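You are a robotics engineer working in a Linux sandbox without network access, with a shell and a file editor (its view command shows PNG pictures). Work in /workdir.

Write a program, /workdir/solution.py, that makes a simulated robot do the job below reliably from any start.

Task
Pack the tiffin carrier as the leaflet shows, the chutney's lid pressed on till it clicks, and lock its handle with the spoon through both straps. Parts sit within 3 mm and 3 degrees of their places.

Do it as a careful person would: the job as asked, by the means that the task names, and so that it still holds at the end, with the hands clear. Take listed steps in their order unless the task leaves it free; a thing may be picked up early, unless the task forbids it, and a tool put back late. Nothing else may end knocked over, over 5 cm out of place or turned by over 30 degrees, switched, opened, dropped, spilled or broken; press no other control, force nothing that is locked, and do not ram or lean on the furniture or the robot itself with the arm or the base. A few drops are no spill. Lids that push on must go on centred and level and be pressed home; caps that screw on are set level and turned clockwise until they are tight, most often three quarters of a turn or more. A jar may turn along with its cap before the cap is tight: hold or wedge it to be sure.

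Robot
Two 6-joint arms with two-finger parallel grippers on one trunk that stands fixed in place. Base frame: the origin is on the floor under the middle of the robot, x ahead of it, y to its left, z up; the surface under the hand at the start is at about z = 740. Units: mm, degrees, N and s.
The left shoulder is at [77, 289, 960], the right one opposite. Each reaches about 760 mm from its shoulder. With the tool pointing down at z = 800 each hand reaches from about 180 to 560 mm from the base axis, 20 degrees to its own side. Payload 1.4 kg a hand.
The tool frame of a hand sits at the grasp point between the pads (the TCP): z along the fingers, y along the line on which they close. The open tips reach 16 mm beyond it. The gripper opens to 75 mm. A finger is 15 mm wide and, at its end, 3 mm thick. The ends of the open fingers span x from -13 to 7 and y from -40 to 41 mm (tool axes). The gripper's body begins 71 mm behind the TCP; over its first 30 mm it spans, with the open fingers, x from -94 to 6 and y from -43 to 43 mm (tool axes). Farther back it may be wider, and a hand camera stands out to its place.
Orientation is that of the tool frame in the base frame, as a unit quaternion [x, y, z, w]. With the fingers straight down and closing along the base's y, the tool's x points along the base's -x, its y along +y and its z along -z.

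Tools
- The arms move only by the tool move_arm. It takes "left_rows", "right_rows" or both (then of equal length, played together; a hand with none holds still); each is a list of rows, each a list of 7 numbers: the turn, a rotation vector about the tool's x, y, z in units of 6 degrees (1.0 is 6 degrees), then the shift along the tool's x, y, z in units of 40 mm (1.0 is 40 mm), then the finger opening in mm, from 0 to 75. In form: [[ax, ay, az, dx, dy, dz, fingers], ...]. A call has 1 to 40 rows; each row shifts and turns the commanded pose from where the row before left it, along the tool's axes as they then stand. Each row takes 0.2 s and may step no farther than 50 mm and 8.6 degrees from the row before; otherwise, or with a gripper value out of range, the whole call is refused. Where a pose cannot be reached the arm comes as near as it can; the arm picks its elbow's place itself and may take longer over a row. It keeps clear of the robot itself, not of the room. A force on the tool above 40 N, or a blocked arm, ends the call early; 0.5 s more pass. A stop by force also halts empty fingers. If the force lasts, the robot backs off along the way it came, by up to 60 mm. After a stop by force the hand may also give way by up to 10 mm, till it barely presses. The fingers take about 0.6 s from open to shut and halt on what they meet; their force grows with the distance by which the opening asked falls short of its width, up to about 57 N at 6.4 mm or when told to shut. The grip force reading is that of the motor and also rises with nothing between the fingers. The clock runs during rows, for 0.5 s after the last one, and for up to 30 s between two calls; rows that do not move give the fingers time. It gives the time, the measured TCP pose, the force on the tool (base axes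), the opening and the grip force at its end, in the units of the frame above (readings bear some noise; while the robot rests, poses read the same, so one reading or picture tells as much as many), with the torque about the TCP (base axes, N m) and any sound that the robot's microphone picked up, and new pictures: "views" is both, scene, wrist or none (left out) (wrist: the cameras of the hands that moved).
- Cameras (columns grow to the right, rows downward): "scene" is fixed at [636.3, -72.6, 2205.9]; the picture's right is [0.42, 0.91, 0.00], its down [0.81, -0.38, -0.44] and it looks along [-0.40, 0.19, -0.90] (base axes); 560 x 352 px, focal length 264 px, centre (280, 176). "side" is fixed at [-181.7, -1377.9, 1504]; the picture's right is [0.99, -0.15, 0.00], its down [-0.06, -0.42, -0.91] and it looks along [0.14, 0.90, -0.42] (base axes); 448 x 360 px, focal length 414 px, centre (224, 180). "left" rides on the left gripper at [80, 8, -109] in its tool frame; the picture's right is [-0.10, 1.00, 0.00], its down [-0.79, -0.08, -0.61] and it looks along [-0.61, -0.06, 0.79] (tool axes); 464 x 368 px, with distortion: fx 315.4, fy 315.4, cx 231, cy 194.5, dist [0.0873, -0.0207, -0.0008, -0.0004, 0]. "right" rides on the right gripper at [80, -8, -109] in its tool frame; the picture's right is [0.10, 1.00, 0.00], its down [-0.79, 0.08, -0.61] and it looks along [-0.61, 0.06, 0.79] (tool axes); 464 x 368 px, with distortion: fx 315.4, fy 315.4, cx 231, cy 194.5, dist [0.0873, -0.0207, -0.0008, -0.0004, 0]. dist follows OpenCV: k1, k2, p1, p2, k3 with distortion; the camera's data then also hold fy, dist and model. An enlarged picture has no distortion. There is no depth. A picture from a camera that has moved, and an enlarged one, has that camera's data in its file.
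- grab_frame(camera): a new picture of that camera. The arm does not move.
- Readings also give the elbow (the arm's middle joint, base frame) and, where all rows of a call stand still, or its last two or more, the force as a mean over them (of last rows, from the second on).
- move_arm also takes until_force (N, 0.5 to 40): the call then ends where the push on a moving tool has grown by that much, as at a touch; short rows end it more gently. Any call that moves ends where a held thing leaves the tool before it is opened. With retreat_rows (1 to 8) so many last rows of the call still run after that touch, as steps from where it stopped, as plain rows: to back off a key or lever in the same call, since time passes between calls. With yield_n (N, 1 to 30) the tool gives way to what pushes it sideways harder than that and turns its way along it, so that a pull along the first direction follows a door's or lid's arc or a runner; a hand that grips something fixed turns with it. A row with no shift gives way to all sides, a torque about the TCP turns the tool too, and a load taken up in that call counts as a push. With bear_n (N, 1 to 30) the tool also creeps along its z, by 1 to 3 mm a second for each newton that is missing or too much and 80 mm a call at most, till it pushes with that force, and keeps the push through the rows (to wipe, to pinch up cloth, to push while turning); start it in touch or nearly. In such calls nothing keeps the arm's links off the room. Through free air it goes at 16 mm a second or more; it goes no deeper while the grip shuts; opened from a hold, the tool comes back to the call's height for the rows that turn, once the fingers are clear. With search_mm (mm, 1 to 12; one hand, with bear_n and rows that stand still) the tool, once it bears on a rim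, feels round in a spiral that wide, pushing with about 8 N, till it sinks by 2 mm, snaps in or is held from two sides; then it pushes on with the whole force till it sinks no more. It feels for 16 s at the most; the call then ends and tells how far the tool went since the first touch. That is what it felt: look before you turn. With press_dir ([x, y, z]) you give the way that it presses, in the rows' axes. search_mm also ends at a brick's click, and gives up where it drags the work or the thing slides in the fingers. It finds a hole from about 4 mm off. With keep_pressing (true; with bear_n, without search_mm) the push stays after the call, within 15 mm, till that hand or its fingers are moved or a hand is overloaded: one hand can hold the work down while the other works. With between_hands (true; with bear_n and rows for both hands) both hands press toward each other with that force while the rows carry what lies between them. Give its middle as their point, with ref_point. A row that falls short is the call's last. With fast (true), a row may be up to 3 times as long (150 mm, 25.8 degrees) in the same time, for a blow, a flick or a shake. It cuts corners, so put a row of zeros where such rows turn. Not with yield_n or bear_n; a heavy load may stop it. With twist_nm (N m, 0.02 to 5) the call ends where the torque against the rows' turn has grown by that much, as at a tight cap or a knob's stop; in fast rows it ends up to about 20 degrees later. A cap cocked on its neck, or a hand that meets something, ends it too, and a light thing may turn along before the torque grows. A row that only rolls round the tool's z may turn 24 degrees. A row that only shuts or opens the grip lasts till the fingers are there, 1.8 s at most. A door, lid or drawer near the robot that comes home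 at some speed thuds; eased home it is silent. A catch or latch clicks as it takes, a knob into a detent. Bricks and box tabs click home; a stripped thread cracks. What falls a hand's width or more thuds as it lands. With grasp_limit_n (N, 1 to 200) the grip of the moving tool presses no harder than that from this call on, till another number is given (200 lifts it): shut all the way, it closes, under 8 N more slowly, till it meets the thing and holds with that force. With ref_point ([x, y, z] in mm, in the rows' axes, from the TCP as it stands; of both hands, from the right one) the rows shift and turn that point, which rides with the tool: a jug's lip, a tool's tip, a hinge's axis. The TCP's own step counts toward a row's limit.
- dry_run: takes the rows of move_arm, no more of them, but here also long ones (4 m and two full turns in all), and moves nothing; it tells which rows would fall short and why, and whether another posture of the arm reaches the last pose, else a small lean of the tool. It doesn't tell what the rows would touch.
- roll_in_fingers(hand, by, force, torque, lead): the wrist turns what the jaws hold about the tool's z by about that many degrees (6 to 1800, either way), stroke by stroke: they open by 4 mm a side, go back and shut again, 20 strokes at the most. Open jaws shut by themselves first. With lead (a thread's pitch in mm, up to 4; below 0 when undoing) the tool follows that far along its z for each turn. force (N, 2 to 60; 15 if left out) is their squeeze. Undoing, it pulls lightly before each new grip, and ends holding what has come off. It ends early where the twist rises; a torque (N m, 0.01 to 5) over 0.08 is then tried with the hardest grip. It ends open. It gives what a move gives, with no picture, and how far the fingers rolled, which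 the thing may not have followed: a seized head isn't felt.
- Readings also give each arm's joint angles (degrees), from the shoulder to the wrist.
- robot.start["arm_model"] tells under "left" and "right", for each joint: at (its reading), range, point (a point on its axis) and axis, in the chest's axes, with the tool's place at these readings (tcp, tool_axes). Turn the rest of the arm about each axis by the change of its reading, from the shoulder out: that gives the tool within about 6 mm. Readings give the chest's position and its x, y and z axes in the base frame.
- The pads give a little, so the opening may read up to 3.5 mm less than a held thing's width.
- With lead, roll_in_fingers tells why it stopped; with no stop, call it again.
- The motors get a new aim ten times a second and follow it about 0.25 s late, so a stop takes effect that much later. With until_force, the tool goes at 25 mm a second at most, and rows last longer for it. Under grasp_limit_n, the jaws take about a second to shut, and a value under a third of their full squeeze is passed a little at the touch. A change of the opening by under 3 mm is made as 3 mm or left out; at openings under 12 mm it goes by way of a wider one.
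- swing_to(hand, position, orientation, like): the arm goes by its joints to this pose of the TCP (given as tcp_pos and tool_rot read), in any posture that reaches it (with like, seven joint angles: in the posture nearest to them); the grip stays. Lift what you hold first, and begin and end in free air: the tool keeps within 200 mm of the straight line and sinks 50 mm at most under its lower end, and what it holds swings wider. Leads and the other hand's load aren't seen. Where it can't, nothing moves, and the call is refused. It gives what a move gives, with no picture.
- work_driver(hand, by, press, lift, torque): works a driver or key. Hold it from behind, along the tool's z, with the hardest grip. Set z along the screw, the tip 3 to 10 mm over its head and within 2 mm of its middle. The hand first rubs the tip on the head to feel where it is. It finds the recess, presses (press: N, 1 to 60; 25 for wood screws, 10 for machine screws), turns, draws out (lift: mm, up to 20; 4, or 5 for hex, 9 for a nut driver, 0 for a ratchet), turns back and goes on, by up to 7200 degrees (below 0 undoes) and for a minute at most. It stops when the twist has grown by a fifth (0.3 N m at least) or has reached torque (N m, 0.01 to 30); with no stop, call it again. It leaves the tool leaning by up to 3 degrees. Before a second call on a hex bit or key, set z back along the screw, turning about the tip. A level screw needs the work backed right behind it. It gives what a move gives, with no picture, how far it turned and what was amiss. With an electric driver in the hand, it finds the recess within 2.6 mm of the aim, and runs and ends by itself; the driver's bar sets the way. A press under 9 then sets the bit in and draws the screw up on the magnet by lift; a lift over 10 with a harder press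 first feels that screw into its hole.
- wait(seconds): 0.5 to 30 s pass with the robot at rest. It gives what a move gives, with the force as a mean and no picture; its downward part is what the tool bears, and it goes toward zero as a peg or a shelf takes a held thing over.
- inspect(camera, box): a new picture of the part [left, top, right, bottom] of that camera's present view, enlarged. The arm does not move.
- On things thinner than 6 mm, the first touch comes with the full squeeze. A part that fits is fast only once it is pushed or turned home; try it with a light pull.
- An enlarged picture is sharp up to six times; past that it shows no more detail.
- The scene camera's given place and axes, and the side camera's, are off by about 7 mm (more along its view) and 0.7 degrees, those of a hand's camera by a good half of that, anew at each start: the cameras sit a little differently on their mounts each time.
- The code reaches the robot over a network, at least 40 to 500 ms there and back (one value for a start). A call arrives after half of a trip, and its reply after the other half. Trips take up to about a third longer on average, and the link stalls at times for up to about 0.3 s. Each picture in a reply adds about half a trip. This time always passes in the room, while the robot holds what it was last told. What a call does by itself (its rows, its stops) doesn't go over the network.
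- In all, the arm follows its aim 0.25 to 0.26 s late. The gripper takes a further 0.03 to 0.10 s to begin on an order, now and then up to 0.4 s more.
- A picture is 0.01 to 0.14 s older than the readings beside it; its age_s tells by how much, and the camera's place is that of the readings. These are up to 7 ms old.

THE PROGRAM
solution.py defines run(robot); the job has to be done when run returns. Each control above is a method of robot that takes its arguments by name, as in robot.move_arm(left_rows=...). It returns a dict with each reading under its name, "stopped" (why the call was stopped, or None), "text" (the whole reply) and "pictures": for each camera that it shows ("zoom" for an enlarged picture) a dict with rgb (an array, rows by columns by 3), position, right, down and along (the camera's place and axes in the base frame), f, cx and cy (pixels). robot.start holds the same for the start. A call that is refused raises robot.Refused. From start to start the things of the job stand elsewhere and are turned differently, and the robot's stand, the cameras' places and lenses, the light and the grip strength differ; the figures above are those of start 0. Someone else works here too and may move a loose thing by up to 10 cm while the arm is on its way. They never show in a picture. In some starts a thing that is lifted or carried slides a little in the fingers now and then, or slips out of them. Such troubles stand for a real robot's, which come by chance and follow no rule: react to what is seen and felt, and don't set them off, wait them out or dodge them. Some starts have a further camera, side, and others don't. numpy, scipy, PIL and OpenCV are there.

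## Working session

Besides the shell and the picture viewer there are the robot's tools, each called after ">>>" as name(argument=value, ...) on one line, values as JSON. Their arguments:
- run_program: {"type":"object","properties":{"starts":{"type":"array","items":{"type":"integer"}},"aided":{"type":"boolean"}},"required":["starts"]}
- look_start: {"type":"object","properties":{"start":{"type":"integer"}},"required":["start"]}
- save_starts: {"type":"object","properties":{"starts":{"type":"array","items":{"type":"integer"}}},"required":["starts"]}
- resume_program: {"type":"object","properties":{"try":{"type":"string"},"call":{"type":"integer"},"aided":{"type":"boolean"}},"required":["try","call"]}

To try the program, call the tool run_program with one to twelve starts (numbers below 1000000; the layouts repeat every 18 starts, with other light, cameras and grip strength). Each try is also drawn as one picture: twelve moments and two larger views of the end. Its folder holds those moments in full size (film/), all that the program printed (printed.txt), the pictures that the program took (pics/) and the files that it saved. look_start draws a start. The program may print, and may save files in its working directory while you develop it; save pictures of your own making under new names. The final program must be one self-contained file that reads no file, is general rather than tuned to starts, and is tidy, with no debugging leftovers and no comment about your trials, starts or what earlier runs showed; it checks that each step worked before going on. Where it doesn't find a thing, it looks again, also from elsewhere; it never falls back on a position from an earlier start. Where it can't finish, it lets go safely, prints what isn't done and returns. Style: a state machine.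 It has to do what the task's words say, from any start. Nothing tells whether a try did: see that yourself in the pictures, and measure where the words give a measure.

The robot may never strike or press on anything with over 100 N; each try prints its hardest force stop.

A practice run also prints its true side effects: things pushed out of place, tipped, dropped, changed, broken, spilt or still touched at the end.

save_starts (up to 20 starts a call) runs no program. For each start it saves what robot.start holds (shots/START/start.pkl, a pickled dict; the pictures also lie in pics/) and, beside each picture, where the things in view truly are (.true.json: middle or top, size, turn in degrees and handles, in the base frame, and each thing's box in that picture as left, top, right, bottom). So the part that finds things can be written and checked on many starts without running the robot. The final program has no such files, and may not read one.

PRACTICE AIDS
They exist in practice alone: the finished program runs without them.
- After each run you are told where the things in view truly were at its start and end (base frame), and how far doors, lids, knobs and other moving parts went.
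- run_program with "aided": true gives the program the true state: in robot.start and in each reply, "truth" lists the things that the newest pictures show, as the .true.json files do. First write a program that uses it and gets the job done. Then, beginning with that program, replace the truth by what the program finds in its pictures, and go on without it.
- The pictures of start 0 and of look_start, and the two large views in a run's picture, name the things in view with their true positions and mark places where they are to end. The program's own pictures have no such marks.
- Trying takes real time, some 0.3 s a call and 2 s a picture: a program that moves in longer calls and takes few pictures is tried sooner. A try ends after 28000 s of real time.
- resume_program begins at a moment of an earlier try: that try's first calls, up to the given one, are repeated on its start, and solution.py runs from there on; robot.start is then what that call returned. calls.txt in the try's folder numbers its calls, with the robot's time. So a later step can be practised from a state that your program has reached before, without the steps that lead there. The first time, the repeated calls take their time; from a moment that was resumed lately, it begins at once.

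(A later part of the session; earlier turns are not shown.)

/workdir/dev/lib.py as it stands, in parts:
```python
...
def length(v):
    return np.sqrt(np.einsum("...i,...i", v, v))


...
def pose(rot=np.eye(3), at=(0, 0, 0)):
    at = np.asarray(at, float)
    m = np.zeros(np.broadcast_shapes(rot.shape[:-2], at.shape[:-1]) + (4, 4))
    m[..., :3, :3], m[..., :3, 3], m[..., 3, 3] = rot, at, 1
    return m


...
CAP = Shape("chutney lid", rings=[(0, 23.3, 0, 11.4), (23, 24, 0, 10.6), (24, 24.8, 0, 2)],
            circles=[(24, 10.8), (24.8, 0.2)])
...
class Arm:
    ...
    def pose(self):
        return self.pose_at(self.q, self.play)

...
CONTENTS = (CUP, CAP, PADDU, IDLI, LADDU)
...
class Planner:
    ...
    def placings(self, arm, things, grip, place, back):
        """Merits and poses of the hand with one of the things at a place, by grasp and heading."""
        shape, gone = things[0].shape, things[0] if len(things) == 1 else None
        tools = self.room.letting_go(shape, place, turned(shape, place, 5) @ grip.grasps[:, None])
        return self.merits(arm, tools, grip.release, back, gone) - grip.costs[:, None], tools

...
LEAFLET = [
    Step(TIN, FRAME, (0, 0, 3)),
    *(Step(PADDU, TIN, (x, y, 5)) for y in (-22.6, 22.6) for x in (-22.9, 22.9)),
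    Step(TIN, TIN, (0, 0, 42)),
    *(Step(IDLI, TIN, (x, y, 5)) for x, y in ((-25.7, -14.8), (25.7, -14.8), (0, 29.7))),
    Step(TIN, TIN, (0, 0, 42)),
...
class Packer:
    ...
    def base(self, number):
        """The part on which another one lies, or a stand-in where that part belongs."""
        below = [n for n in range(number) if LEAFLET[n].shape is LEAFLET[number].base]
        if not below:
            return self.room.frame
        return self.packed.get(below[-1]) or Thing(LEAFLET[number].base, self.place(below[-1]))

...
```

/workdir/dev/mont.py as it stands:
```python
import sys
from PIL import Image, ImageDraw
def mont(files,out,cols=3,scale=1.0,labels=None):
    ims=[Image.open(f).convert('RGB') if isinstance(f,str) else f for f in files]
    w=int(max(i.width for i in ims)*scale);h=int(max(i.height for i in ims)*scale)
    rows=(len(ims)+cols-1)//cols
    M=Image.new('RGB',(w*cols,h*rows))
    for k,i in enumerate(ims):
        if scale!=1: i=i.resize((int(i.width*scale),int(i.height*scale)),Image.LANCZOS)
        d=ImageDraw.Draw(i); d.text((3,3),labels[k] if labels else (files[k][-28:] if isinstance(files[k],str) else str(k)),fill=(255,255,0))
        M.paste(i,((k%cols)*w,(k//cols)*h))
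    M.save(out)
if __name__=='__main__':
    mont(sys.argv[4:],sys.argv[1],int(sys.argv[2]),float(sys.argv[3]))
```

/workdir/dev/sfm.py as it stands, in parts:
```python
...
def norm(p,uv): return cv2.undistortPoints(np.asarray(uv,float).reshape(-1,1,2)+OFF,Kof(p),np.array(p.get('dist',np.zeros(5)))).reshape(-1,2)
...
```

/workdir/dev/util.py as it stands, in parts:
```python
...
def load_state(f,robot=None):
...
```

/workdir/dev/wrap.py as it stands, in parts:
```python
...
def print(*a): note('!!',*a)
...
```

>>> run_program(starts=[101,102,103,104,105,106,107,108,109,110,111,112])

```text
start 101: the program ran to its end; ended at 2623 s after 1247 calls; force stops 0; side effects: none; picture: runs/058_start101/film.png
truly, at the start (base frame, mm): carrier frame middle [500.0, 10.0, 824.0], turned -108.0 degrees; tiffin tin middle [339.0, 143.0, 763.0], turned 89.0 degrees; tiffin tin middle [355.0, 292.0, 763.0], turned 80.0 degrees; tiffin tin middle [512.0, 355.0, 763.0], turned 83.0 degrees; shallow tiffin lid middle [550.0, 193.0, 748.0], turned 108.0 degrees; fried paddu dumpling middle [323.0, -156.0, 757.0], turned -84.0 degrees; fried paddu dumpling middle [323.0, -236.0, 757.0], turned -47.0 degrees; fried paddu dumpling middle [324.0, -316.0, 757.0], turned -10.0 degrees; fried paddu dumpling middle [505.0, -355.0, 757.0], turned -35.0 degrees; small idli middle [472.0, -132.0, 754.0], turned -61.0 degrees; small idli middle [417.0, -336.0, 754.0], turned -125.0 degrees; small idli middle [635.0, -354.0, 750.0], turned 63.0 degrees; boondi laddu middle [483.0, -235.0, 759.0], turned 175.0 degrees; boondi laddu middle [365.0, -67.0, 756.0], turned -62.0 degrees; chutney cup middle [294.0, 25.0, 754.0], turned 84.0 degrees; carrier handle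 middle [727.0, 256.0, 763.0], turned 6.0 degrees
truly, at the end (base frame, mm): carrier frame middle [500.0, 10.0, 824.0], turned -108.0 degrees; tiffin tin middle [499.0, 8.0, 809.0], turned -2.0 degrees; tiffin tin middle [500.0, 9.0, 767.0], turned -64.0 degrees; tiffin tin middle [499.0, 8.0, 851.0], turned 20.0 degrees; shallow tiffin lid middle [500.0, 9.0, 879.0], turned 105.0 degrees; fried paddu dumpling middle [471.0, -5.0, 761.0], turned -122.0 degrees; fried paddu dumpling middle [487.0, 38.0, 761.0], turned 124.0 degrees; fried paddu dumpling middle [513.0, -20.0, 761.0], turned -176.0 degrees; fried paddu dumpling middle [529.0, 24.0, 761.0], turned -3.0 degrees; small idli middle [494.0, 37.0, 800.0], turned 163.0 degrees; small idli middle [476.0, -11.0, 800.0], turned 127.0 degrees; small idli middle [528.0, 0.0, 800.0], turned 55.0 degrees; boondi laddu middle [484.0, 39.0, 847.0], turned -64.0 degrees; boondi laddu middle [468.0, -7.0, 848.0], turned 50.0 degrees; chutney cup middle [518.0, 2.0, 846.0], turned 143.0 degrees; carrier handle middle [500.0, 10.0, 911.0], turned -108.0 degrees

start 102: the program ran to its end; ended at 3016 s after 1262 calls; force stops 0; side effects: none; picture: runs/058_start102/film.png
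truly, at the start (base frame, mm): carrier frame middle [490.0, 10.0, 824.0], turned -77.0 degrees; tiffin tin middle [360.0, 174.0, 763.0], turned 84.0 degrees; tiffin tin middle [340.0, 334.0, 763.0], turned 94.0 degrees; tiffin tin middle [540.0, 418.0, 763.0], turned -31.0 degrees; shallow tiffin lid middle [556.0, 171.0, 748.0], turned -81.0 degrees; fried paddu dumpling middle [352.0, -145.0, 757.0], turned -96.0 degrees; fried paddu dumpling middle [508.0, -128.0, 757.0], turned -81.0 degrees; fried paddu dumpling middle [366.0, -222.0, 757.0], turned -103.0 degrees; fried paddu dumpling middle [430.0, -161.0, 757.0], turned 15.0 degrees; small idli middle [514.0, -396.0, 753.0], turned 135.0 degrees; small idli middle [431.0, -288.0, 754.0], turned -6.0 degrees; small idli middle [501.0, -233.0, 754.0], turned -83.0 degrees; boondi laddu middle [667.0, -255.0, 755.0], turned 119.0 degrees; boondi laddu middle [723.0, -325.0, 755.0], turned 136.0 degrees; chutney cup middle [355.0, 50.0, 754.0], turned 86.0 degrees; carrier handle middle [666.0, 33.0, 763.0], turned 86.0 degrees
truly, at the end (base frame, mm): carrier frame middle [490.0, 9.0, 824.0], turned -77.0 degrees; tiffin tin middle [489.0, 9.0, 767.0], turned 18.0 degrees; tiffin tin middle [489.0, 9.0, 809.0], turned -27.0 degrees; tiffin tin middle [490.0, 9.0, 851.0], turned -92.0 degrees; shallow tiffin lid middle [489.0, 9.0, 878.0], turned -73.0 degrees; fried paddu dumpling middle [463.0, 26.0, 761.0], turned -63.0 degrees; fried paddu dumpling middle [517.0, -7.0, 761.0], turned -151.0 degrees; fried paddu dumpling middle [508.0, 37.0, 761.0], turned -125.0 degrees; fried paddu dumpling middle [473.0, -18.0, 761.0], turned -30.0 degrees; small idli middle [519.0, 18.0, 800.0], turned 158.0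 degrees; small idli middle [470.0, 30.0, 800.0], turned 171.0 degrees; small idli middle [482.0, -20.0, 800.0], turned 32.0 degrees; boondi laddu middle [461.0, 27.0, 847.0], turned -130.0 degrees; boondi laddu middle [471.0, -20.0, 847.0], turned -150.0 degrees; chutney cup middle [508.0, 13.0, 846.0], turned 49.0 degrees; carrier handle middle [491.0, 9.0, 910.0], turned 103.0 degrees

start 103: the program ran to its end; ended at 2970 s after 1287 calls; force stops 0; side effects: none; picture: runs/058_start103/film.png
truly, at the start (base frame, mm): carrier frame middle [446.0, 111.0, 824.0], turned -111.0 degrees; tiffin tin middle [271.0, 256.0, 763.0], turned 91.0 degrees; tiffin tin middle [276.0, 402.0, 763.0], turned 95.0 degrees; tiffin tin middle [444.0, 423.0, 763.0], turned 97.0 degrees; shallow tiffin lid middle [437.0, 273.0, 748.0], turned 87.0 degrees; fried paddu dumpling middle [296.0, -102.0, 757.0], turned 91.0 degrees; fried paddu dumpling middle [297.0, -179.0, 757.0], turned -119.0 degrees; fried paddu dumpling middle [314.0, -256.0, 757.0], turned -91.0 degrees; fried paddu dumpling middle [380.0, -23.0, 757.0], turned -146.0 degrees; small idli middle [575.0, -272.0, 750.0], turned 57.0 degrees; small idli middle [390.0, -251.0, 754.0], turned 56.0 degrees; small idli middle [584.0, 183.0, 750.0], turned 91.0 degrees; boondi laddu middle [451.0, -149.0, 759.0], turned 174.0 degrees; boondi laddu middle [476.0, -297.0, 755.0], turned -179.0 degrees; chutney cup middle [297.0, 154.0, 754.0], turned 80.0 degrees; carrier handle middle [638.0, 393.0, 763.0], turned 60.0 degrees
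truly, at the end (base frame, mm): carrier frame middle [446.0, 111.0, 824.0], turned -111.0 degrees; tiffin tin middle [446.0, 110.0, 767.0], turned -91.0 degrees; tiffin tin middle [447.0, 110.0, 809.0], turned -36.0 degrees; tiffin tin middle [446.0, 109.0, 851.0], turned 13.0 degrees; shallow tiffin lid middle [446.0, 109.0, 878.0], turned 91.0 degrees; fried paddu dumpling middle [418.0, 98.0, 761.0], turned 56.0 degrees; fried paddu dumpling middle [459.0, 80.0, 761.0], turned -121.0 degrees; fried paddu dumpling middle [476.0, 124.0, 761.0], turned -156.0 degrees; fried paddu dumpling middle [435.0, 140.0, 761.0], turned -86.0 degrees; small idli middle [474.0, 100.0, 800.0], turned -94.0 degrees; small idli middle [442.0, 139.0, 800.0], turned -55.0 degrees; small idli middle [425.0, 92.0, 800.0], turned 5.0 degrees; boondi laddu middle [432.0, 140.0, 847.0], turned -80.0 degrees; boondi laddu middle [416.0, 96.0, 847.0], turned 175.0 degrees; chutney cup middle [464.0, 104.0, 846.0], turned 170.0 degrees; carrier handle middle [447.0, 110.0, 910.0], turned 69.0 degrees

start 104: the program ran to its end; ended at 2797 s after 1227 calls; force stops 0; side effects: none; picture: runs/058_start104/film.png
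truly, at the start (base frame, mm): carrier frame middle [413.0, 13.0, 824.0], turned -29.0 degrees; tiffin tin middle [297.0, 207.0, 763.0], turned 103.0 degrees; tiffin tin middle [352.0, 429.0, 763.0], turned -118.0 degrees; tiffin tin middle [637.0, 370.0, 763.0], turned 122.0 degrees; shallow tiffin lid middle [465.0, 207.0, 748.0], turned -15.0 degrees; fried paddu dumpling middle [296.0, -114.0, 757.0], turned -87.0 degrees; fried paddu dumpling middle [383.0, -311.0, 757.0], turned -175.0 degrees; fried paddu dumpling middle [307.0, -298.0, 757.0], turned -82.0 degrees; fried paddu dumpling middle [376.0, -118.0, 757.0], turned 24.0 degrees; small idli middle [372.0, -198.0, 754.0], turned 61.0 degrees; small idli middle [566.0, -302.0, 750.0], turned 27.0 degrees; small idli middle [456.0, -121.0, 754.0], turned 135.0 degrees; boondi laddu middle [452.0, -201.0, 759.0], turned 172.0 degrees; boondi laddu middle [442.0, -328.0, 759.0], turned 75.0 degrees; chutney cup middle [261.0, 71.0, 754.0], turned 86.0 degrees; carrier handle middle [607.0, 95.0, 763.0], turned 93.0 degrees
truly, at the end (base frame, mm): carrier frame middle [413.0, 13.0, 824.0], turned -29.0 degrees; tiffin tin middle [414.0, 14.0, 767.0], turned 148.0 degrees; tiffin tin middle [413.0, 14.0, 809.0], turned 130.0 degrees; tiffin tin middle [413.0, 13.0, 851.0], turned 70.0 degrees; shallow tiffin lid middle [414.0, 14.0, 879.0], turned -46.0 degrees; fried paddu dumpling middle [384.0, 5.0, 761.0], turned -45.0 degrees; fried paddu dumpling middle [424.0, -17.0, 761.0], turned -153.0 degrees; fried paddu dumpling middle [445.0, 22.0, 761.0], turned 17.0 degrees; fried paddu dumpling middle [404.0, 44.0, 761.0], turned 74.0 degrees; small idli middle [398.0, 39.0, 800.0], turned 71.0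 degrees; small idli middle [443.0, 14.0, 800.0], turned -136.0 degrees; small idli middle [399.0, -13.0, 800.0], turned -94.0 degrees; boondi laddu middle [404.0, 46.0, 847.0], turned -52.0 degrees; boondi laddu middle [445.0, 23.0, 847.0], turned 42.0 degrees; carrier handle middle [414.0, 13.0, 911.0], turned 151.0 degrees; long locking spoon middle [400.0, 22.0, 890.0], turned 151.0 degrees

start 105: the program ran to its end; ended at 2440 s after 1110 calls; force stops 0; side effects: none; picture: runs/058_start105/film.png
truly, at the start (base frame, mm): carrier frame middle [387.0, 149.0, 824.0], turned -102.0 degrees; tiffin tin middle [255.0, 318.0, 763.0], turned 99.0 degrees; tiffin tin middle [269.0, 484.0, 763.0], turned 93.0 degrees; tiffin tin middle [442.0, 589.0, 763.0], turned -21.0 degrees; shallow tiffin lid middle [424.0, 347.0, 748.0], turned 96.0 degrees; fried paddu dumpling middle [276.0, 35.0, 757.0], turned 2.0 degrees; fried paddu dumpling middle [269.0, -145.0, 757.0], turned 87.0 degrees; fried paddu dumpling middle [292.0, -250.0, 753.0], turned 139.0 degrees; fried paddu dumpling middle [338.0, 25.0, 757.0], turned 116.0 degrees; small idli middle [259.0, -37.0, 754.0], turned 50.0 degrees; small idli middle [402.0, -195.0, 754.0], turned 22.0 degrees; small idli middle [409.0, 22.0, 754.0], turned 165.0 degrees; boondi laddu middle [418.0, -94.0, 759.0], turned 173.0 degrees; boondi laddu middle [532.0, -215.0, 755.0], turned -155.0 degrees; chutney cup middle [251.0, 195.0, 754.0], turned -133.0 degrees; carrier handle middle [532.0, 321.0, 763.0], turned -96.0 degrees
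truly, at the end (base frame, mm): carrier frame middle [387.0, 149.0, 824.0], turned -102.0 degrees; tiffin tin middle [386.0, 148.0, 809.0], turned -94.0 degrees; tiffin tin middle [386.0, 148.0, 767.0], turned -62.0 degrees; tiffin tin middle [385.0, 149.0, 851.0], turned -46.0 degrees; shallow tiffin lid middle [385.0, 149.0, 878.0], turned 47.0 degrees; fried paddu dumpling middle [369.0, 175.0, 761.0], turned -32.0 degrees; fried paddu dumpling middle [359.0, 131.0, 761.0], turned 64.0 degrees; fried paddu dumpling middle [412.0, 166.0, 761.0], turned 87.0 degrees; fried paddu dumpling middle [402.0, 121.0, 761.0], turned 19.0 degrees; small idli middle [366.0, 126.0, 800.0], turned 43.0 degrees; small idli middle [414.0, 142.0, 800.0], turned 69.0 degrees; small idli middle [378.0, 176.0, 800.0], turned -103.0 degrees; boondi laddu middle [358.0, 130.0, 847.0], turned 146.0 degrees; boondi laddu middle [367.0, 177.0, 847.0], turned -53.0 degrees; chutney cup middle [405.0, 144.0, 846.0], turned -46.0 degrees; carrier handle middle [387.0, 147.0, 910.0], turned 78.0 degrees

start 106: the program ran to its end; ended at 2956 s after 1189 calls; force stops 0; side effects: none; picture: runs/058_start106/film.png
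truly, at the start (base frame, mm): carrier frame middle [487.0, 13.0, 824.0], turned -85.0 degrees; tiffin tin middle [320.0, 161.0, 763.0], turned 91.0 degrees; tiffin tin middle [373.0, 374.0, 763.0], turned 73.0 degrees; tiffin tin middle [566.0, 330.0, 763.0], turned -5.0 degrees; shallow tiffin lid middle [503.0, 175.0, 748.0], turned 87.0 degrees; fried paddu dumpling middle [458.0, -91.0, 754.0], turned -92.0 degrees; fried paddu dumpling middle [424.0, -237.0, 757.0], turned -115.0 degrees; fried paddu dumpling middle [513.0, -376.0, 755.0], turned 99.0 degrees; fried paddu dumpling middle [319.0, -315.0, 757.0], turned 31.0 degrees; small idli middle [334.0, -154.0, 754.0], turned 67.0 degrees; small idli middle [390.0, -370.0, 753.0], turned 48.0 degrees; small idli middle [528.0, -142.0, 754.0], turned -5.0 degrees; boondi laddu middle [483.0, -235.0, 759.0], turned 173.0 degrees; boondi laddu middle [683.0, -202.0, 755.0], turned -77.0 degrees; chutney cup middle [324.0, 50.0, 754.0], turned 12.0 degrees; carrier handle middle [637.0, 94.0, 763.0], turned -113.0 degrees
truly, at the end (base frame, mm): carrier frame middle [488.0, 10.0, 824.0], turned -89.0 degrees; tiffin tin middle [488.0, 9.0, 809.0], turned -13.0 degrees; tiffin tin middle [487.0, 10.0, 767.0], turned -53.0 degrees; tiffin tin middle [488.0, 9.0, 851.0], turned -48.0 degrees; shallow tiffin lid middle [488.0, 9.0, 878.0], turned 93.0 degrees; fried paddu dumpling middle [466.0, -14.0, 761.0], turned 156.0 degrees; fried paddu dumpling middle [509.0, 34.0, 761.0], turned -107.0 degrees; fried paddu dumpling middle [512.0, -11.0, 761.0], turned 76.0 degrees; fried paddu dumpling middle [465.0, 32.0, 761.0], turned 3.0 degrees; small idli middle [474.0, 34.0, 800.0], turned -26.0 degrees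; small idli middle [518.0, 10.0, 800.0], turned 6.0 degrees; small idli middle [475.0, -17.0, 800.0], turned -64.0 degrees; boondi laddu middle [464.0, 33.0, 847.0], turned -61.0 degrees; boondi laddu middle [464.0, -15.0, 847.0], turned -41.0 degrees; chutney cup middle [506.0, 11.0, 846.0], turned 83.0 degrees; carrier handle middle [489.0, 9.0, 910.0], turned -89.0 degrees

start 107: the program ran to its end; ended at 2544 s after 1095 calls; force stops 0; side effects: none; picture: runs/058_start107/film.png
truly, at the start (base frame, mm): carrier frame middle [422.0, 87.0, 824.0], turned -94.0 degrees; tiffin tin middle [266.0, 261.0, 763.0], turned 91.0 degrees; tiffin tin middle [291.0, 405.0, 763.0], turned 91.0 degrees; tiffin tin middle [449.0, 458.0, 763.0], turned 94.0 degrees; shallow tiffin lid middle [461.0, 271.0, 748.0], turned 83.0 degrees; fried paddu dumpling middle [287.0, -29.0, 757.0], turned -131.0 degrees; fried paddu dumpling middle [276.0, -133.0, 757.0], turned -50.0 degrees; fried paddu dumpling middle [273.0, -212.0, 757.0], turned -13.0 degrees; fried paddu dumpling middle [414.0, -281.0, 754.0], turned 71.0 degrees; small idli middle [361.0, -92.0, 754.0], turned 110.0 degrees; small idli middle [488.0, -266.0, 753.0], turned -63.0 degrees; small idli middle [458.0, -36.0, 754.0], turned -90.0 degrees; boondi laddu middle [436.0, -138.0, 759.0], turned 172.0 degrees; boondi laddu middle [642.0, -189.0, 755.0], turned 147.0 degrees; chutney cup middle [559.0, 86.0, 754.0], turned -67.0 degrees; carrier handle middle [581.0, 433.0, 763.0], turned -102.0 degrees
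truly, at the end (base frame, mm): carrier frame middle [422.0, 87.0, 824.0], turned -94.0 degrees; tiffin tin middle [423.0, 87.0, 809.0], turned -73.0 degrees; tiffin tin middle [423.0, 87.0, 767.0], turned -103.0 degrees; tiffin tin middle [422.0, 86.0, 851.0], turned 56.0 degrees; shallow tiffin lid middle [422.0, 87.0, 879.0], turned 103.0 degrees; fried paddu dumpling middle [402.0, 111.0, 761.0], turned -35.0 degrees; fried paddu dumpling middle [400.0, 64.0, 761.0], turned -63.0 degrees; fried paddu dumpling middle [445.0, 64.0, 761.0], turned 28.0 degrees; fried paddu dumpling middle [447.0, 110.0, 761.0], turned 87.0 degrees; small idli middle [406.0, 62.0, 800.0], turned -54.0 degrees; small idli middle [452.0, 84.0, 800.0], turned -68.0 degrees; small idli middle [409.0, 113.0, 800.0], turned -149.0 degrees; boondi laddu middle [397.0, 65.0, 847.0], turned 93.0 degrees; boondi laddu middle [399.0, 112.0, 847.0], turned -105.0 degrees; chutney cup middle [441.0, 84.0, 846.0], turned 9.0 degrees; carrier handle middle [424.0, 87.0, 911.0], turned 86.0 degrees

start 108: the program ran to its end; ended at 2562 s after 1109 calls; force stops 0; side effects: none; picture: runs/058_start108/film.png
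truly, at the start (base frame, mm): carrier frame middle [400.0, 45.0, 824.0], turned -77.0 degrees; tiffin tin middle [242.0, 222.0, 763.0], turned 77.0 degrees; tiffin tin middle [258.0, 403.0, 763.0], turned 105.0 degrees; tiffin tin middle [424.0, 420.0, 763.0], turned 96.0 degrees; shallow tiffin lid middle [396.0, 254.0, 748.0], turned 90.0 degrees; fried paddu dumpling middle [223.0, -103.0, 757.0], turned -90.0 degrees; fried paddu dumpling middle [301.0, -208.0, 757.0], turned -8.0 degrees; fried paddu dumpling middle [393.0, -349.0, 753.0], turned -135.0 degrees; fried paddu dumpling middle [550.0, -273.0, 753.0], turned 15.0 degrees; small idli middle [297.0, -79.0, 754.0], turned 14.0 degrees; small idli middle [204.0, -273.0, 754.0], turned 3.0 degrees; small idli middle [391.0, -93.0, 754.0], turned -115.0 degrees; boondi laddu middle [376.0, -195.0, 759.0], turned 169.0 degrees; boondi laddu middle [503.0, -190.0, 755.0], turned 53.0 degrees; chutney cup middle [225.0, 79.0, 754.0], turned 62.0 degrees; carrier handle middle [558.0, 207.0, 763.0], turned 84.0 degrees
truly, at the end (base frame, mm): carrier frame middle [396.0, 41.0, 824.0], turned -72.0 degrees; tiffin tin middle [397.0, 40.0, 767.0], turned 120.0 degrees; tiffin tin middle [398.0, 41.0, 851.0], turned 124.0 degrees; tiffin tin middle [398.0, 40.0, 809.0], turned 40.0 degrees; shallow tiffin lid middle [398.0, 41.0, 879.0], turned 6.0 degrees; fried paddu dumpling middle [384.0, 12.0, 761.0], turned -87.0 degrees; fried paddu dumpling middle [369.0, 55.0, 761.0], turned -21.0 degrees; fried paddu dumpling middle [412.0, 69.0, 761.0], turned -97.0 degrees; fried paddu dumpling middle [426.0, 25.0, 761.0], turned -27.0 degrees; small idli middle [391.0, 11.0, 800.0], turned 88.0 degrees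; small idli middle [425.0, 50.0, 800.0], turned -62.0 degrees; small idli middle [375.0, 60.0, 800.0], turned -162.0 degrees; boondi laddu middle [366.0, 56.0, 847.0], turned -152.0 degrees; boondi laddu middle [381.0, 10.0, 847.0], turned -24.0 degrees; chutney cup middle [413.0, 45.0, 846.0], turned -35.0 degrees; carrier handle middle [396.0, 41.0, 911.0], turned 108.0 degrees

start 109: the program ran to its end; ended at 2603 s after 1030 calls; force stops 0; side effects: none; picture: runs/058_start109/film.png
truly, at the start (base frame, mm): carrier frame middle [403.0, 57.0, 824.0], turned -94.0 degrees; tiffin tin middle [276.0, 221.0, 763.0], turned 93.0 degrees; tiffin tin middle [285.0, 391.0, 763.0], turned 83.0 degrees; tiffin tin middle [464.0, 420.0, 763.0], turned -94.0 degrees; shallow tiffin lid middle [511.0, 246.0, 748.0], turned 90.0 degrees; fried paddu dumpling middle [330.0, -106.0, 757.0], turned -128.0 degrees; fried paddu dumpling middle [401.0, -85.0, 757.0], turned -98.0 degrees; fried paddu dumpling middle [279.0, -180.0, 757.0], turned 64.0 degrees; fried paddu dumpling middle [436.0, -346.0, 753.0], turned 21.0 degrees; small idli middle [623.0, -321.0, 750.0], turned 172.0 degrees; small idli middle [359.0, -193.0, 754.0], turned 93.0 degrees; small idli middle [566.0, 130.0, 750.0], turned -108.0 degrees; boondi laddu middle [429.0, -176.0, 759.0], turned 173.0 degrees; boondi laddu middle [304.0, -257.0, 759.0], turned -161.0 degrees; chutney cup middle [236.0, 73.0, 754.0], turned 94.0 degrees; carrier handle middle [644.0, 377.0, 763.0], turned -108.0 degrees
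truly, at the end (base frame, mm): carrier frame middle [403.0, 57.0, 824.0], turned -94.0 degrees; tiffin tin middle [403.0, 56.0, 809.0], turned -73.0 degrees; tiffin tin middle [403.0, 57.0, 767.0], turned -105.0 degrees; tiffin tin middle [402.0, 56.0, 851.0], turned -109.0 degrees; shallow tiffin lid middle [403.0, 56.0, 878.0], turned -38.0 degrees; fried paddu dumpling middle [425.0, 33.0, 761.0], turned -114.0 degrees; fried paddu dumpling middle [384.0, 81.0, 761.0], turned 22.0 degrees; fried paddu dumpling middle [379.0, 36.0, 761.0], turned 51.0 degrees; fried paddu dumpling middle [426.0, 79.0, 761.0], turned 93.0 degrees; small idli middle [391.0, 83.0, 800.0], turned -111.0 degrees; small idli middle [387.0, 33.0, 800.0], turned -50.0 degrees; small idli middle [432.0, 55.0, 800.0], turned -99.0 degrees; boondi laddu middle [377.0, 36.0, 847.0], turned 93.0 degrees; boondi laddu middle [380.0, 82.0, 847.0], turned 26.0 degrees; chutney cup middle [421.0, 55.0, 846.0], turned -180.0 degrees; carrier handle middle [402.0, 57.0, 910.0], turned -94.0 degrees

start 110: the program ran to its end; ended at 2392 s after 959 calls; force stops 0; side effects: none; picture: runs/058_start110/film.png
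truly, at the start (base frame, mm): carrier frame middle [418.0, -36.0, 824.0], turned -81.0 degrees; tiffin tin middle [267.0, 91.0, 763.0], turned 89.0 degrees; tiffin tin middle [321.0, 259.0, 763.0], turned 89.0 degrees; tiffin tin middle [479.0, 343.0, 763.0], turned 102.0 degrees; shallow tiffin lid middle [467.0, 123.0, 748.0], turned 90.0 degrees; fried paddu dumpling middle [272.0, -202.0, 757.0], turned -85.0 degrees; fried paddu dumpling middle [334.0, -188.0, 757.0], turned 9.0 degrees; fried paddu dumpling middle [318.0, -378.0, 757.0], turned -56.0 degrees; fried paddu dumpling middle [554.0, -146.0, 753.0], turned 88.0 degrees; small idli middle [648.0, -335.0, 750.0], turned -122.0 degrees; small idli middle [340.0, -290.0, 754.0], turned -105.0 degrees; small idli middle [467.0, -180.0, 754.0], turned 172.0 degrees; boondi laddu middle [432.0, -282.0, 759.0], turned 174.0 degrees; boondi laddu middle [421.0, -410.0, 759.0], turned 68.0 degrees; chutney cup middle [299.0, -95.0, 754.0], turned 76.0 degrees; carrier handle middle [575.0, 168.0, 763.0], turned -93.0 degrees
truly, at the end (base frame, mm): carrier frame middle [418.0, -36.0, 824.0], turned -81.0 degrees; tiffin tin middle [418.0, -37.0, 851.0], turned -42.0 degrees; tiffin tin middle [418.0, -36.0, 767.0], turned -48.0 degrees; tiffin tin middle [417.0, -37.0, 809.0], turned 40.0 degrees; shallow tiffin lid middle [417.0, -37.0, 879.0], turned 92.0 degrees; fried paddu dumpling middle [392.0, -18.0, 761.0], turned 22.0 degrees; fried paddu dumpling middle [443.0, -55.0, 761.0], turned 11.0 degrees; small idli middle [447.0, -31.0, 800.0], turned -143.0 degrees; small idli middle [400.0, -13.0, 800.0], turned -132.0 degrees; small idli middle [407.0, -63.0, 800.0], turned -69.0 degrees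; boondi laddu middle [391.0, -16.0, 847.0], turned 42.0 degrees; boondi laddu middle [399.0, -63.0, 847.0], turned 47.0 degrees; carrier handle middle [418.0, -36.0, 911.0], turned -81.0 degrees; long locking spoon middle [420.0, -51.0, 890.0], turned -82.0 degrees; green chutney lid middle [436.0, -34.0, 857.0], turned 123.0 degrees; leaf-lined tray middle [352.0, -282.0, 742.0], turned -90.0 degrees

start 111: the program ran to its end; ended at 2813 s after 1207 calls; force stops 0; side effects: none; picture: runs/058_start111/film.png
truly, at the start (base frame, mm): carrier frame middle [479.0, -60.0, 824.0], turned -101.0 degrees; tiffin tin middle [347.0, 101.0, 763.0], turned 86.0 degrees; tiffin tin middle [327.0, 260.0, 763.0], turned 80.0 degrees; tiffin tin middle [497.0, 312.0, 763.0], turned 102.0 degrees; shallow tiffin lid middle [502.0, 133.0, 748.0], turned 83.0 degrees; fried paddu dumpling middle [377.0, -216.0, 757.0], turned -18.0 degrees; fried paddu dumpling middle [376.0, -307.0, 757.0], turned -94.0 degrees; fried paddu dumpling middle [314.0, -379.0, 757.0], turned -13.0 degrees; fried paddu dumpling middle [394.0, -446.0, 753.0], turned 131.0 degrees; small idli middle [361.0, -111.0, 750.0], turned 1.0 degrees; small idli middle [394.0, -382.0, 754.0], turned 98.0 degrees; small idli middle [515.0, -195.0, 754.0], turned 161.0 degrees; boondi laddu middle [593.0, -413.0, 755.0], turned -156.0 degrees; boondi laddu middle [516.0, -404.0, 759.0], turned 54.0 degrees; chutney cup middle [321.0, -33.0, 754.0], turned -24.0 degrees; carrier handle middle [662.0, 201.0, 763.0], turned -86.0 degrees
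truly, at the end (base frame, mm): carrier frame middle [478.0, -60.0, 824.0], turned -102.0 degrees; tiffin tin middle [478.0, -60.0, 767.0], turned 73.0 degrees; tiffin tin middle [478.0, -60.0, 809.0], turned -39.0 degrees; tiffin tin middle [478.0, -61.0, 851.0], turned 53.0 degrees; shallow tiffin lid middle [478.0, -62.0, 879.0], turned 78.0 degrees; fried paddu dumpling middle [452.0, -78.0, 761.0], turned -15.0 degrees; fried paddu dumpling middle [463.0, -33.0, 761.0], turned -45.0 degrees; fried paddu dumpling middle [496.0, -87.0, 761.0], turned -83.0 degrees; fried paddu dumpling middle [505.0, -42.0, 761.0], turned -140.0 degrees; small idli middle [469.0, -33.0, 800.0], turned 165.0 degrees; small idli middle [459.0, -82.0, 800.0], turned 101.0 degrees; small idli middle [507.0, -64.0, 800.0], turned 139.0 degrees; boondi laddu middle [460.0, -32.0, 847.0], turned -37.0 degrees; boondi laddu middle [450.0, -79.0, 847.0], turned 12.0 degrees; chutney cup middle [496.0, -63.0, 846.0], turned -75.0 degrees; carrier handle middle [479.0, -60.0, 911.0], turned -102.0 degrees

start 112: the program ran to its end; ended at 3025 s after 1309 calls; force stops 0; side effects: none; picture: runs/058_start112/film.png
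truly, at the start (base frame, mm): carrier frame middle [466.0, 66.0, 824.0], turned -92.0 degrees; tiffin tin middle [352.0, 227.0, 763.0], turned 95.0 degrees; tiffin tin middle [341.0, 396.0, 763.0], turned 100.0 degrees; tiffin tin middle [509.0, 407.0, 763.0], turned 79.0 degrees; shallow tiffin lid middle [522.0, 228.0, 748.0], turned 96.0 degrees; fried paddu dumpling middle [340.0, -53.0, 755.0], turned -58.0 degrees; fried paddu dumpling middle [508.0, -263.0, 757.0], turned 59.0 degrees; fried paddu dumpling middle [328.0, -300.0, 757.0], turned -14.0 degrees; fried paddu dumpling middle [412.0, -64.0, 757.0], turned 44.0 degrees; small idli middle [423.0, -252.0, 754.0], turned 85.0 degrees; small idli middle [401.0, -320.0, 754.0], turned -83.0 degrees; small idli middle [487.0, -110.0, 754.0], turned 138.0 degrees; boondi laddu middle [489.0, -190.0, 759.0], turned 175.0 degrees; boondi laddu middle [598.0, -299.0, 755.0], turned 101.0 degrees; chutney cup middle [637.0, 7.0, 754.0], turned 81.0 degrees; carrier handle middle [646.0, 256.0, 763.0], turned 83.0 degrees
truly, at the end (base frame, mm): carrier frame middle [466.0, 66.0, 824.0], turned -92.0 degrees; tiffin tin middle [465.0, 64.0, 809.0], turned -23.0 degrees; tiffin tin middle [466.0, 65.0, 767.0], turned -52.0 degrees; tiffin tin middle [466.0, 65.0, 851.0], turned 71.0 degrees; shallow tiffin lid middle [467.0, 65.0, 878.0], turned 112.0 degrees; fried paddu dumpling middle [443.0, 42.0, 761.0], turned -75.0 degrees; fried paddu dumpling middle [489.0, 88.0, 761.0], turned 122.0 degrees; fried paddu dumpling middle [488.0, 42.0, 761.0], turned -1.0 degrees; fried paddu dumpling middle [444.0, 88.0, 761.0], turned 122.0 degrees; small idli middle [451.0, 92.0, 800.0], turned 102.0 degrees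; small idli middle [451.0, 40.0, 800.0], turned 110.0 degrees; small idli middle [495.0, 64.0, 800.0], turned 175.0 degrees; boondi laddu middle [442.0, 43.0, 847.0], turned 107.0 degrees; boondi laddu middle [444.0, 89.0, 847.0], turned -132.0 degrees; chutney cup middle [485.0, 64.0, 846.0], turned 54.0 degrees; carrier handle middle [467.0, 66.0, 910.0], turned 88.0 degrees
```

```bash
cd /workdir; cat dev/acc.py | head -50; ls runs/058_start101 | grep -v "^log\|^state"; for d in runs/058_*; do echo "$d: $(grep '!!' $d/trace.txt | grep -v 'left the tool' | sed 's/!! //; s/move_arm None //' | cut -c1-80 | tr '\n' ';')"; done
```

```text
"""acc.py RUN: error budget of each placing of contents"""
from dv import *
np.set_printoptions(precision=1,sign='+',floatmode='fixed')
rows=[]
for d in sorted(sum((glob.glob(f'/workdir/runs/{r}*') for r in sys.argv[1:]),[])):
    fs=sorted(glob.glob(d+'/state*'),key=lambda f:(int(os.path.basename(f)[5:9]),os.path.getmtime(f)));calls=pickle.load(open(d+'/calls.pkl','rb'));c0=int(os.path.basename(fs[0])[5:9])
    for i,f in enumerate(fs):
        if not f.endswith('release.pkl'): continue
        p,_=load_state(f);a=p.move.arm
        if not p.direct or a.held.shape not in CONTENTS or a.held.shape is CAP: continue
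        n=int(os.path.basename(f)[5:9]);t,=p.room.loads();pl=p.place(p.number);e0=t.middle-transform(pl,t.shape.middle);w=a.width
        a.read(calls[n-c0][2]);t,=p.room.loads();e1=t.middle-transform(pl,t.shape.middle)
        nx=[g for g in fs[i+1:] if g.endswith('check.pkl')]
        if not nx: continue
        m=int(os.path.basename(nx[0])[5:9]);nx=[g for g in fs if int(os.path.basename(g)[5:9])>m]
        q,_=load_state(nx[0]);e2=(q.move.thing.pose-q.place(p.number))[:3,3]
        h=hpr(a.pose);R=turn(EZ,h[0]);g=transform(a.grasp,t.shape.middle)
        print(d[-2:],'%2d'%p.number,t.shape.name[:5].ljust(5),a.side[0],'%4d %3d %3d'%tuple(h),'w%.1f %.1f'%(w,a.width),'g',g,'set',e0,'open',e1-e0,'res',e2[:2],'rest',(e2-e1)[:2],'hand',((e2-e1)@R)[:2],'again'*int(p.placings[p.number]>1))
        rows.append(np.r_[e0[:2],(e1-e0)[:2],e2[:2],(e2-e1)[:2],((e2-e1)@R)[:2]])
print(np.mean(rows,0),np.std(rows,0))
calls.pkl
calls.txt
film
film.png
fits.pkl
pics
printed.txt
solution.py
trace.txt
runs/058_start101: 251 OFF [0 2.2 -0.2] t0.0 ;328 OFF [1.6 -0.4 -0.2] t0.0 [3];523 Setback: the idli is held up;690 OFF [-2.9 -1 -0.1] t0.0 ;857 OFF [1 -1.7 0.4] t0.0 [11];969 ['heard: snap'];1078 Setback: the handle has slid in the fingers;1247 The carrier is packed and locked.;
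runs/058_start102: 438 Setback: the idli is not where it was;655 OFF [-1.8 0.3 -1.2] t0.0 ;986 ['heard: snap'];995 OFF [0.7 2.4 -1.] t1.3 ;1262 The carrier is packed and locked.;
runs/058_start103: 111 Setback: the tin is not where it was;263 OFF [1.2 2 -0.3] t0.0 [1];532 OFF [-1.2 1.1 -0.4] t0.0 [6];779 OFF [1.4 1.3 -0.9] t0.1 ;996 ['heard: snap'];1004 OFF [0.6 -0.8 0.2] t1.8 ;1287 The carrier is packed and locked.;
runs/058_start104: 282 OFF [-0.5 -2.4 -0.2] t0.0 [1];294 Setback: the paddu is not where it was;308 OFF [-0.3 -3 0.3] t0.0 [1];489 OFF [-2.2 -0.3 0.2] t0.0 [6];860 ['heard: snap'];869 OFF [-0.4 1.3 -0.8] t1.5 ;1141 OFF [0.2 -1.5 -0.2] t2.0 ;1227 The carrier is packed and locked.;
runs/058_start105: 124 Setback: the tin has slid in the fingers;648 OFF [-1.9 0.7 -0.2] t0.0 [11];778 ['heard: snap'];888 OFF [-2.2 -0.1 -2.5] t0.6 ;919 Setback: the handle is held up;928 Setback: the handle has slid in the fingers;953 OFF [-2.4 0.2 -2.2] t0.4 ;1110 The carrier is packed and locked.;
runs/058_start106: 369 OFF [-3.4 2.1 -1.7] t0.0 ;601 OFF [-2.5 3 -1.1] t0.0 ;919 ['heard: snap'];927 OFF [2.4 -2.2 -1.] t0.3 ;1001 Setback: the handle is not where it was;1189 The carrier is packed and locked.;
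runs/058_start107: 238 OFF [0.4 2.4 -0.] t0.0 ;353 OFF [-3.3 -0.3 -0.1] t0.0 ;566 OFF [2.8 0.3 -0.9] t0.0 ;639 OFF [-0.6 -4.9 -1.1] t0.0 ;895 ['heard: snap'];1095 The carrier is packed and locked.;
runs/058_start108: 422 Setback: the tin is held up;431 Setback: the tin has slid in the fingers;488 Setback: the idli is not where it was;917 ['heard: snap'];1109 The carrier is packed and locked.;
runs/058_start109: 351 OFF [2.7 2.5 -0.7] t0.0 ;379 OFF [-0.2 -2 0.2] t0.0 ;446 Setback: the idli is not where it was;853 ['heard: snap'];1030 The carrier is packed and locked.;
runs/058_start110: 520 OFF [-1.7 -0.3 -1.4] t0.0 ;750 ['heard: snap'];758 OFF [-1.7 1.4 -0.7] t0.6 ;959 The carrier is packed and locked.;
runs/058_start111: 316 Setback: the paddu is not where it was;515 Setback: the idli is held up;558 OFF [1.8 1.4 -0.2] t0.0 [6];832 OFF [1.4 -3.9 -0.4] t0.0 [11];975 ['heard: snap'];1207 The carrier is packed and locked.;
runs/058_start112: 210 OFF [4.6 -2.4 0.] t0.0 [1];279 OFF [1.2 2 -0.7] t0.0 ;644 OFF [2 1 -0.9] t0.0 ;776 OFF [-0.3 2.1 2.1] t1.7 ;882 OFF [-1.3 1.3 -0.7] t0.9 ;1023 OFF [1.1 1.3 -1.4] t0.0 ;1088 ['heard: snap'];1096 OFF [0.1 1.7 -0.8] t1.2 ;1241 Setback: the spoon has slid in the fingers;1309 The carrier is packed and locked.;
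```

```bash
cd /workdir && cat > dev/tol.py <<'E'
"""stdin lines: start fx fy yaw | centred parts | paddus | idlis | laddus | cup   (x y pairs)"""
import sys,numpy as np
P=[[(0,0)],[(x,y) for x in(-22.6,22.6) for y in(-22.6,22.6)],[(-25.7,-14.8),(25.7,-14.8),(0,29.7)],[(-24,-24),(24,-24)],[(0,18)]]
for l in sys.stdin:
    g=[np.array(x.split(),float) for x in l.split('|')];s,fx,fy,yaw=g[0];best=None
    for a in np.radians([yaw,yaw+180]):
        R=np.array([[np.cos(a),-np.sin(a)],[np.sin(a),np.cos(a)]])
        e=[max(np.linalg.norm((q-[fx,fy])@R-np.array(p),axis=1).min() for q in v.reshape(-1,2)) for v,p in zip(g[1:],P)]
        if best is None or max(e)<max(best): best=e;flip=a!=np.radians(yaw)
    print(int(s),'flipped'*int(flip),np.round(best,1))
E
python3 dev/tol.py <<'E'
101 500 10 -108|499 8 500 9 499 8 500 9 500 10|471 -5 487 38 513 -20 529 24|494 37 476 -11 528 0|484 39 468 -7|518 2
102 490 9 -77|489 9 490 9 491 9|463 26 517 -7 508 37 473 -18|519 18 470 30 482 -20|461 27 471 -20|508 13
103 446 111 -111|446 110 447 110 446 109|418 98 459 80 476 124 435 140|474 100 442 139 425 92|432 140 416 96|464 104
104 413 13 -29|414 14|384 5 424 -17 445 22 404 44|398 39 443 14 399 -13|404 46 445 23
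105 387 149 -102|386 148 385 149 387 147|369 175 359 131 412 166 402 121|366 126 414 142 378 176|358 130 367 177|405 144
106 488 10 -89|488 9 487 10 489 9|466 -14 509 34 512 -11 465 32|474 34 518 10 475 -17|464 33 464 -15|506 11
107 422 87 -94|423 87 424 87|402 111 400 64 445 64 447 110|406 62 452 84 409 113|397 65 399 112|441 84
108 396 41 -72|397 40 398 41 398 40|384 12 369 55 412 69 426 25|391 11 425 50 375 60|366 56 381 10|413 45
109 403 57 -94|402 56|425 33 384 81 379 36 426 79|391 83 387 33 432 55|377 36 380 82|421 55
110 418 -36 -81|417 -37|392 -18 443 -55|447 -31 400 -13 407 -63|391 -16 399 -63|436 -34
111 478 -60 -102|478 -62 479 -60|452 -78 463 -33 496 -87 505 -42|469 -33 459 -82 507 -64|460 -32 450 -79|496 -63
112 466 66 -92|465 64 467 65|443 42 489 88 488 42 444 88|451 92 451 40 495 64|442 43 444 89|485 64
E
```

```text
101  [2.2 2.1 2.3 2.4 2.6]
102  [1.  1.4 2.3 1.  0.5]
103  [2.  2.  2.1 2.  1.3]
104 flipped [1.4 2.3 0.7 0.9]
105  [2.  2.7 2.2 1.6 1.3]
106  [1.4 1.6 1.9 0.7 0.7]
107  [2.  2.9 1.  1.  2. ]
108  [2.2 2.6 1.5 0.9 1.6]
109  [1.4 2.  1.2 1.3 0.7]
110  [1.4 0.9 0.8 1.1 0.8]
111  [2.  2.4 2.2 0.7 0.8]
112  [2.2 2.2 1.2 2.2 1.7]
```

```bash
cd /workdir && export OMP_NUM_THREADS=1 OPENBLAS_NUM_THREADS=1 && cat > dev/fin.py <<'E'
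from dv import *
rows=[]
for d in sorted(sum((glob.glob(f'/workdir/runs/{r}*') for r in sys.argv[1:]),[])):
    fs=sorted(glob.glob(d+'/state*'),key=lambda f:(int(os.path.basename(f)[5:9]),os.path.getmtime(f)))
    p,_=load_state(fs[-1]);F=p.room.frame.pose;out=[]
    for n,t in sorted(p.packed.items()):
        if t.shape not in CONTENTS or t.shape is CAP: continue
        o=F[:3,:3]@LEAFLET[n].offset;b=p.base(n).pose
        ef=length((t.pose[:3,3]-F[:3,3]-o)[:2]);et=length((t.pose[:3,3]-b[:3,3]-o)[:2]);rows.append((ef,et,p.misses[n]))
        if max(ef,et)>2.1: out.append('%d %s f%.1f t%.1f m%.1f x%d'%(n,t.shape.name,ef,et,p.misses[n],p.placings[n]))
    print(d[-3:],out,[round(float(length((t.pose-F)[:2,3])),1) for n,t in sorted(p.packed.items()) if t.shape not in CONTENTS])
print(np.percentile(rows,[50,90,99,100],axis=0).round(1))
E
cd dev && python3 fin.py 056 058
```

```text
100 ['2 paddu f2.2 t0.8 m1.6 x1'] [1.5, 0.4, 1.0, 1.3, 0.7, 1.5]
t89 ['3 paddu f2.0 t2.5 m2.1 x2', '7 idli f2.7 t1.6 m1.7 x1', '8 idli f2.1 t0.5 m0.8 x2'] [1.9, 2.6, 1.7, 1.4, 1.0, 1.1]
t90 [] [1.0, 0.6, 2.1, 1.6, 1.0, 0.1]
t91 ['3 paddu f2.5 t2.1 m2.2 x1', '11 laddu f2.4 t0.9 m1.3 x1'] [1.4, 1.5, 1.9, 1.2, 0.1, 1.0]
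t92 ['7 idli f1.7 t3.2 m2.4 x1'] [0.9, 1.8, 1.3, 1.8, 0.8, 2.1]
t93 ['1 paddu f1.3 t2.1 m1.6 x1', '3 paddu f1.7 t2.5 m2.0 x1', '12 laddu f2.5 t0.4 m1.3 x2'] [0.9, 0.8, 2.1, 1.2, 0.7, 0.3]
t94 [] [0.8, 1.7, 1.8, 2.2, 1.3, 1.1]
t95 [] [1.3, 0.8, 1.8, 1.5, 0.7, 0.7]
t96 [] [1.4, 0.6, 1.3, 0.9, 0.5, 1.5]
t97 [] [1.6, 0.9, 0.7, 1.8, 0.8, 1.7]
t98 [] [0.8, 0.4, 0.2, 1.1, 0.8, 0.3]
t99 ['8 idli f1.3 t2.6 m1.9 x1'] [1.2, 1.5, 1.2, 0.7, 1.2, 0.9]
101 ['1 paddu f2.1 t1.9 m2.1 x1', '4 paddu f2.6 t1.3 m1.8 x1', '6 idli f2.4 t0.4 m1.3 x1', '10 chutney cup f2.1 t1.3 m0.9 x1', '12 laddu f2.9 t1.8 m2.1 x1'] [1.7, 2.1, 2.0, 1.0, 0.8, 2.2]
102 ['8 idli f1.4 t2.4 m1.8 x1'] [0.4, 1.0, 0.7, 0.7, 1.3, 1.2]
103 ['1 paddu f1.5 t2.1 m1.7 x1', '4 paddu f2.2 t1.2 m1.7 x1'] [1.0, 1.2, 0.8, 1.4, 1.5, 0.6]
104 [] [0.6, 0.5, 0.1, 0.9, 1.7, 1.6]
105 ['8 idli f2.2 t1.2 m1.5 x1', '11 laddu f2.3 t1.0 m1.6 x1'] [1.6, 2.0, 1.3, 2.0, 1.2, 0.4]
106 ['4 paddu f0.8 t2.5 m0.3 x2', '12 laddu f2.4 t1.4 m1.7 x1'] [1.9, 1.2, 1.0, 1.0, 0.5, 1.9]
107 ['2 paddu f2.2 t1.3 m1.7 x1'] [1.0, 0.5, 0.4, 0.2, 1.3, 0.1]
108 ['1 paddu f4.0 t3.9 m0.9 x1', '2 paddu f2.1 t2.4 m1.1 x1', '3 paddu f3.5 t3.1 m0.6 x1', '4 paddu f2.7 t2.8 m0.4 x1', '10 chutney cup f1.4 t2.2 m0.1 x1'] [0.4, 1.6, 1.3, 1.5, 0.3, 0.9]
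109 ['3 paddu f2.4 t1.6 m2.0 x2', '12 laddu f0.6 t2.4 m1.5 x1'] [1.8, 1.6, 2.1, 1.5, 1.1, 2.0]
110 ['8 idli f1.5 t2.2 m1.7 x1'] [0.8, 1.6, 1.1, 0.9, 0.8, 0.3]
111 ['8 idli f1.2 t2.2 m1.4 x1'] [0.2, 1.2, 1.3, 1.5, 1.4, 0.4]
112 ['11 laddu f2.2 t0.8 m1.5 x1'] [1.1, 1.9, 1.6, 1.7, 1.2, 1.0]
[[1.1 1.  0.9]
 [2.  1.8 1.6]
 [2.8 3.  2.1]
 [4.  3.9 2.4]]
```

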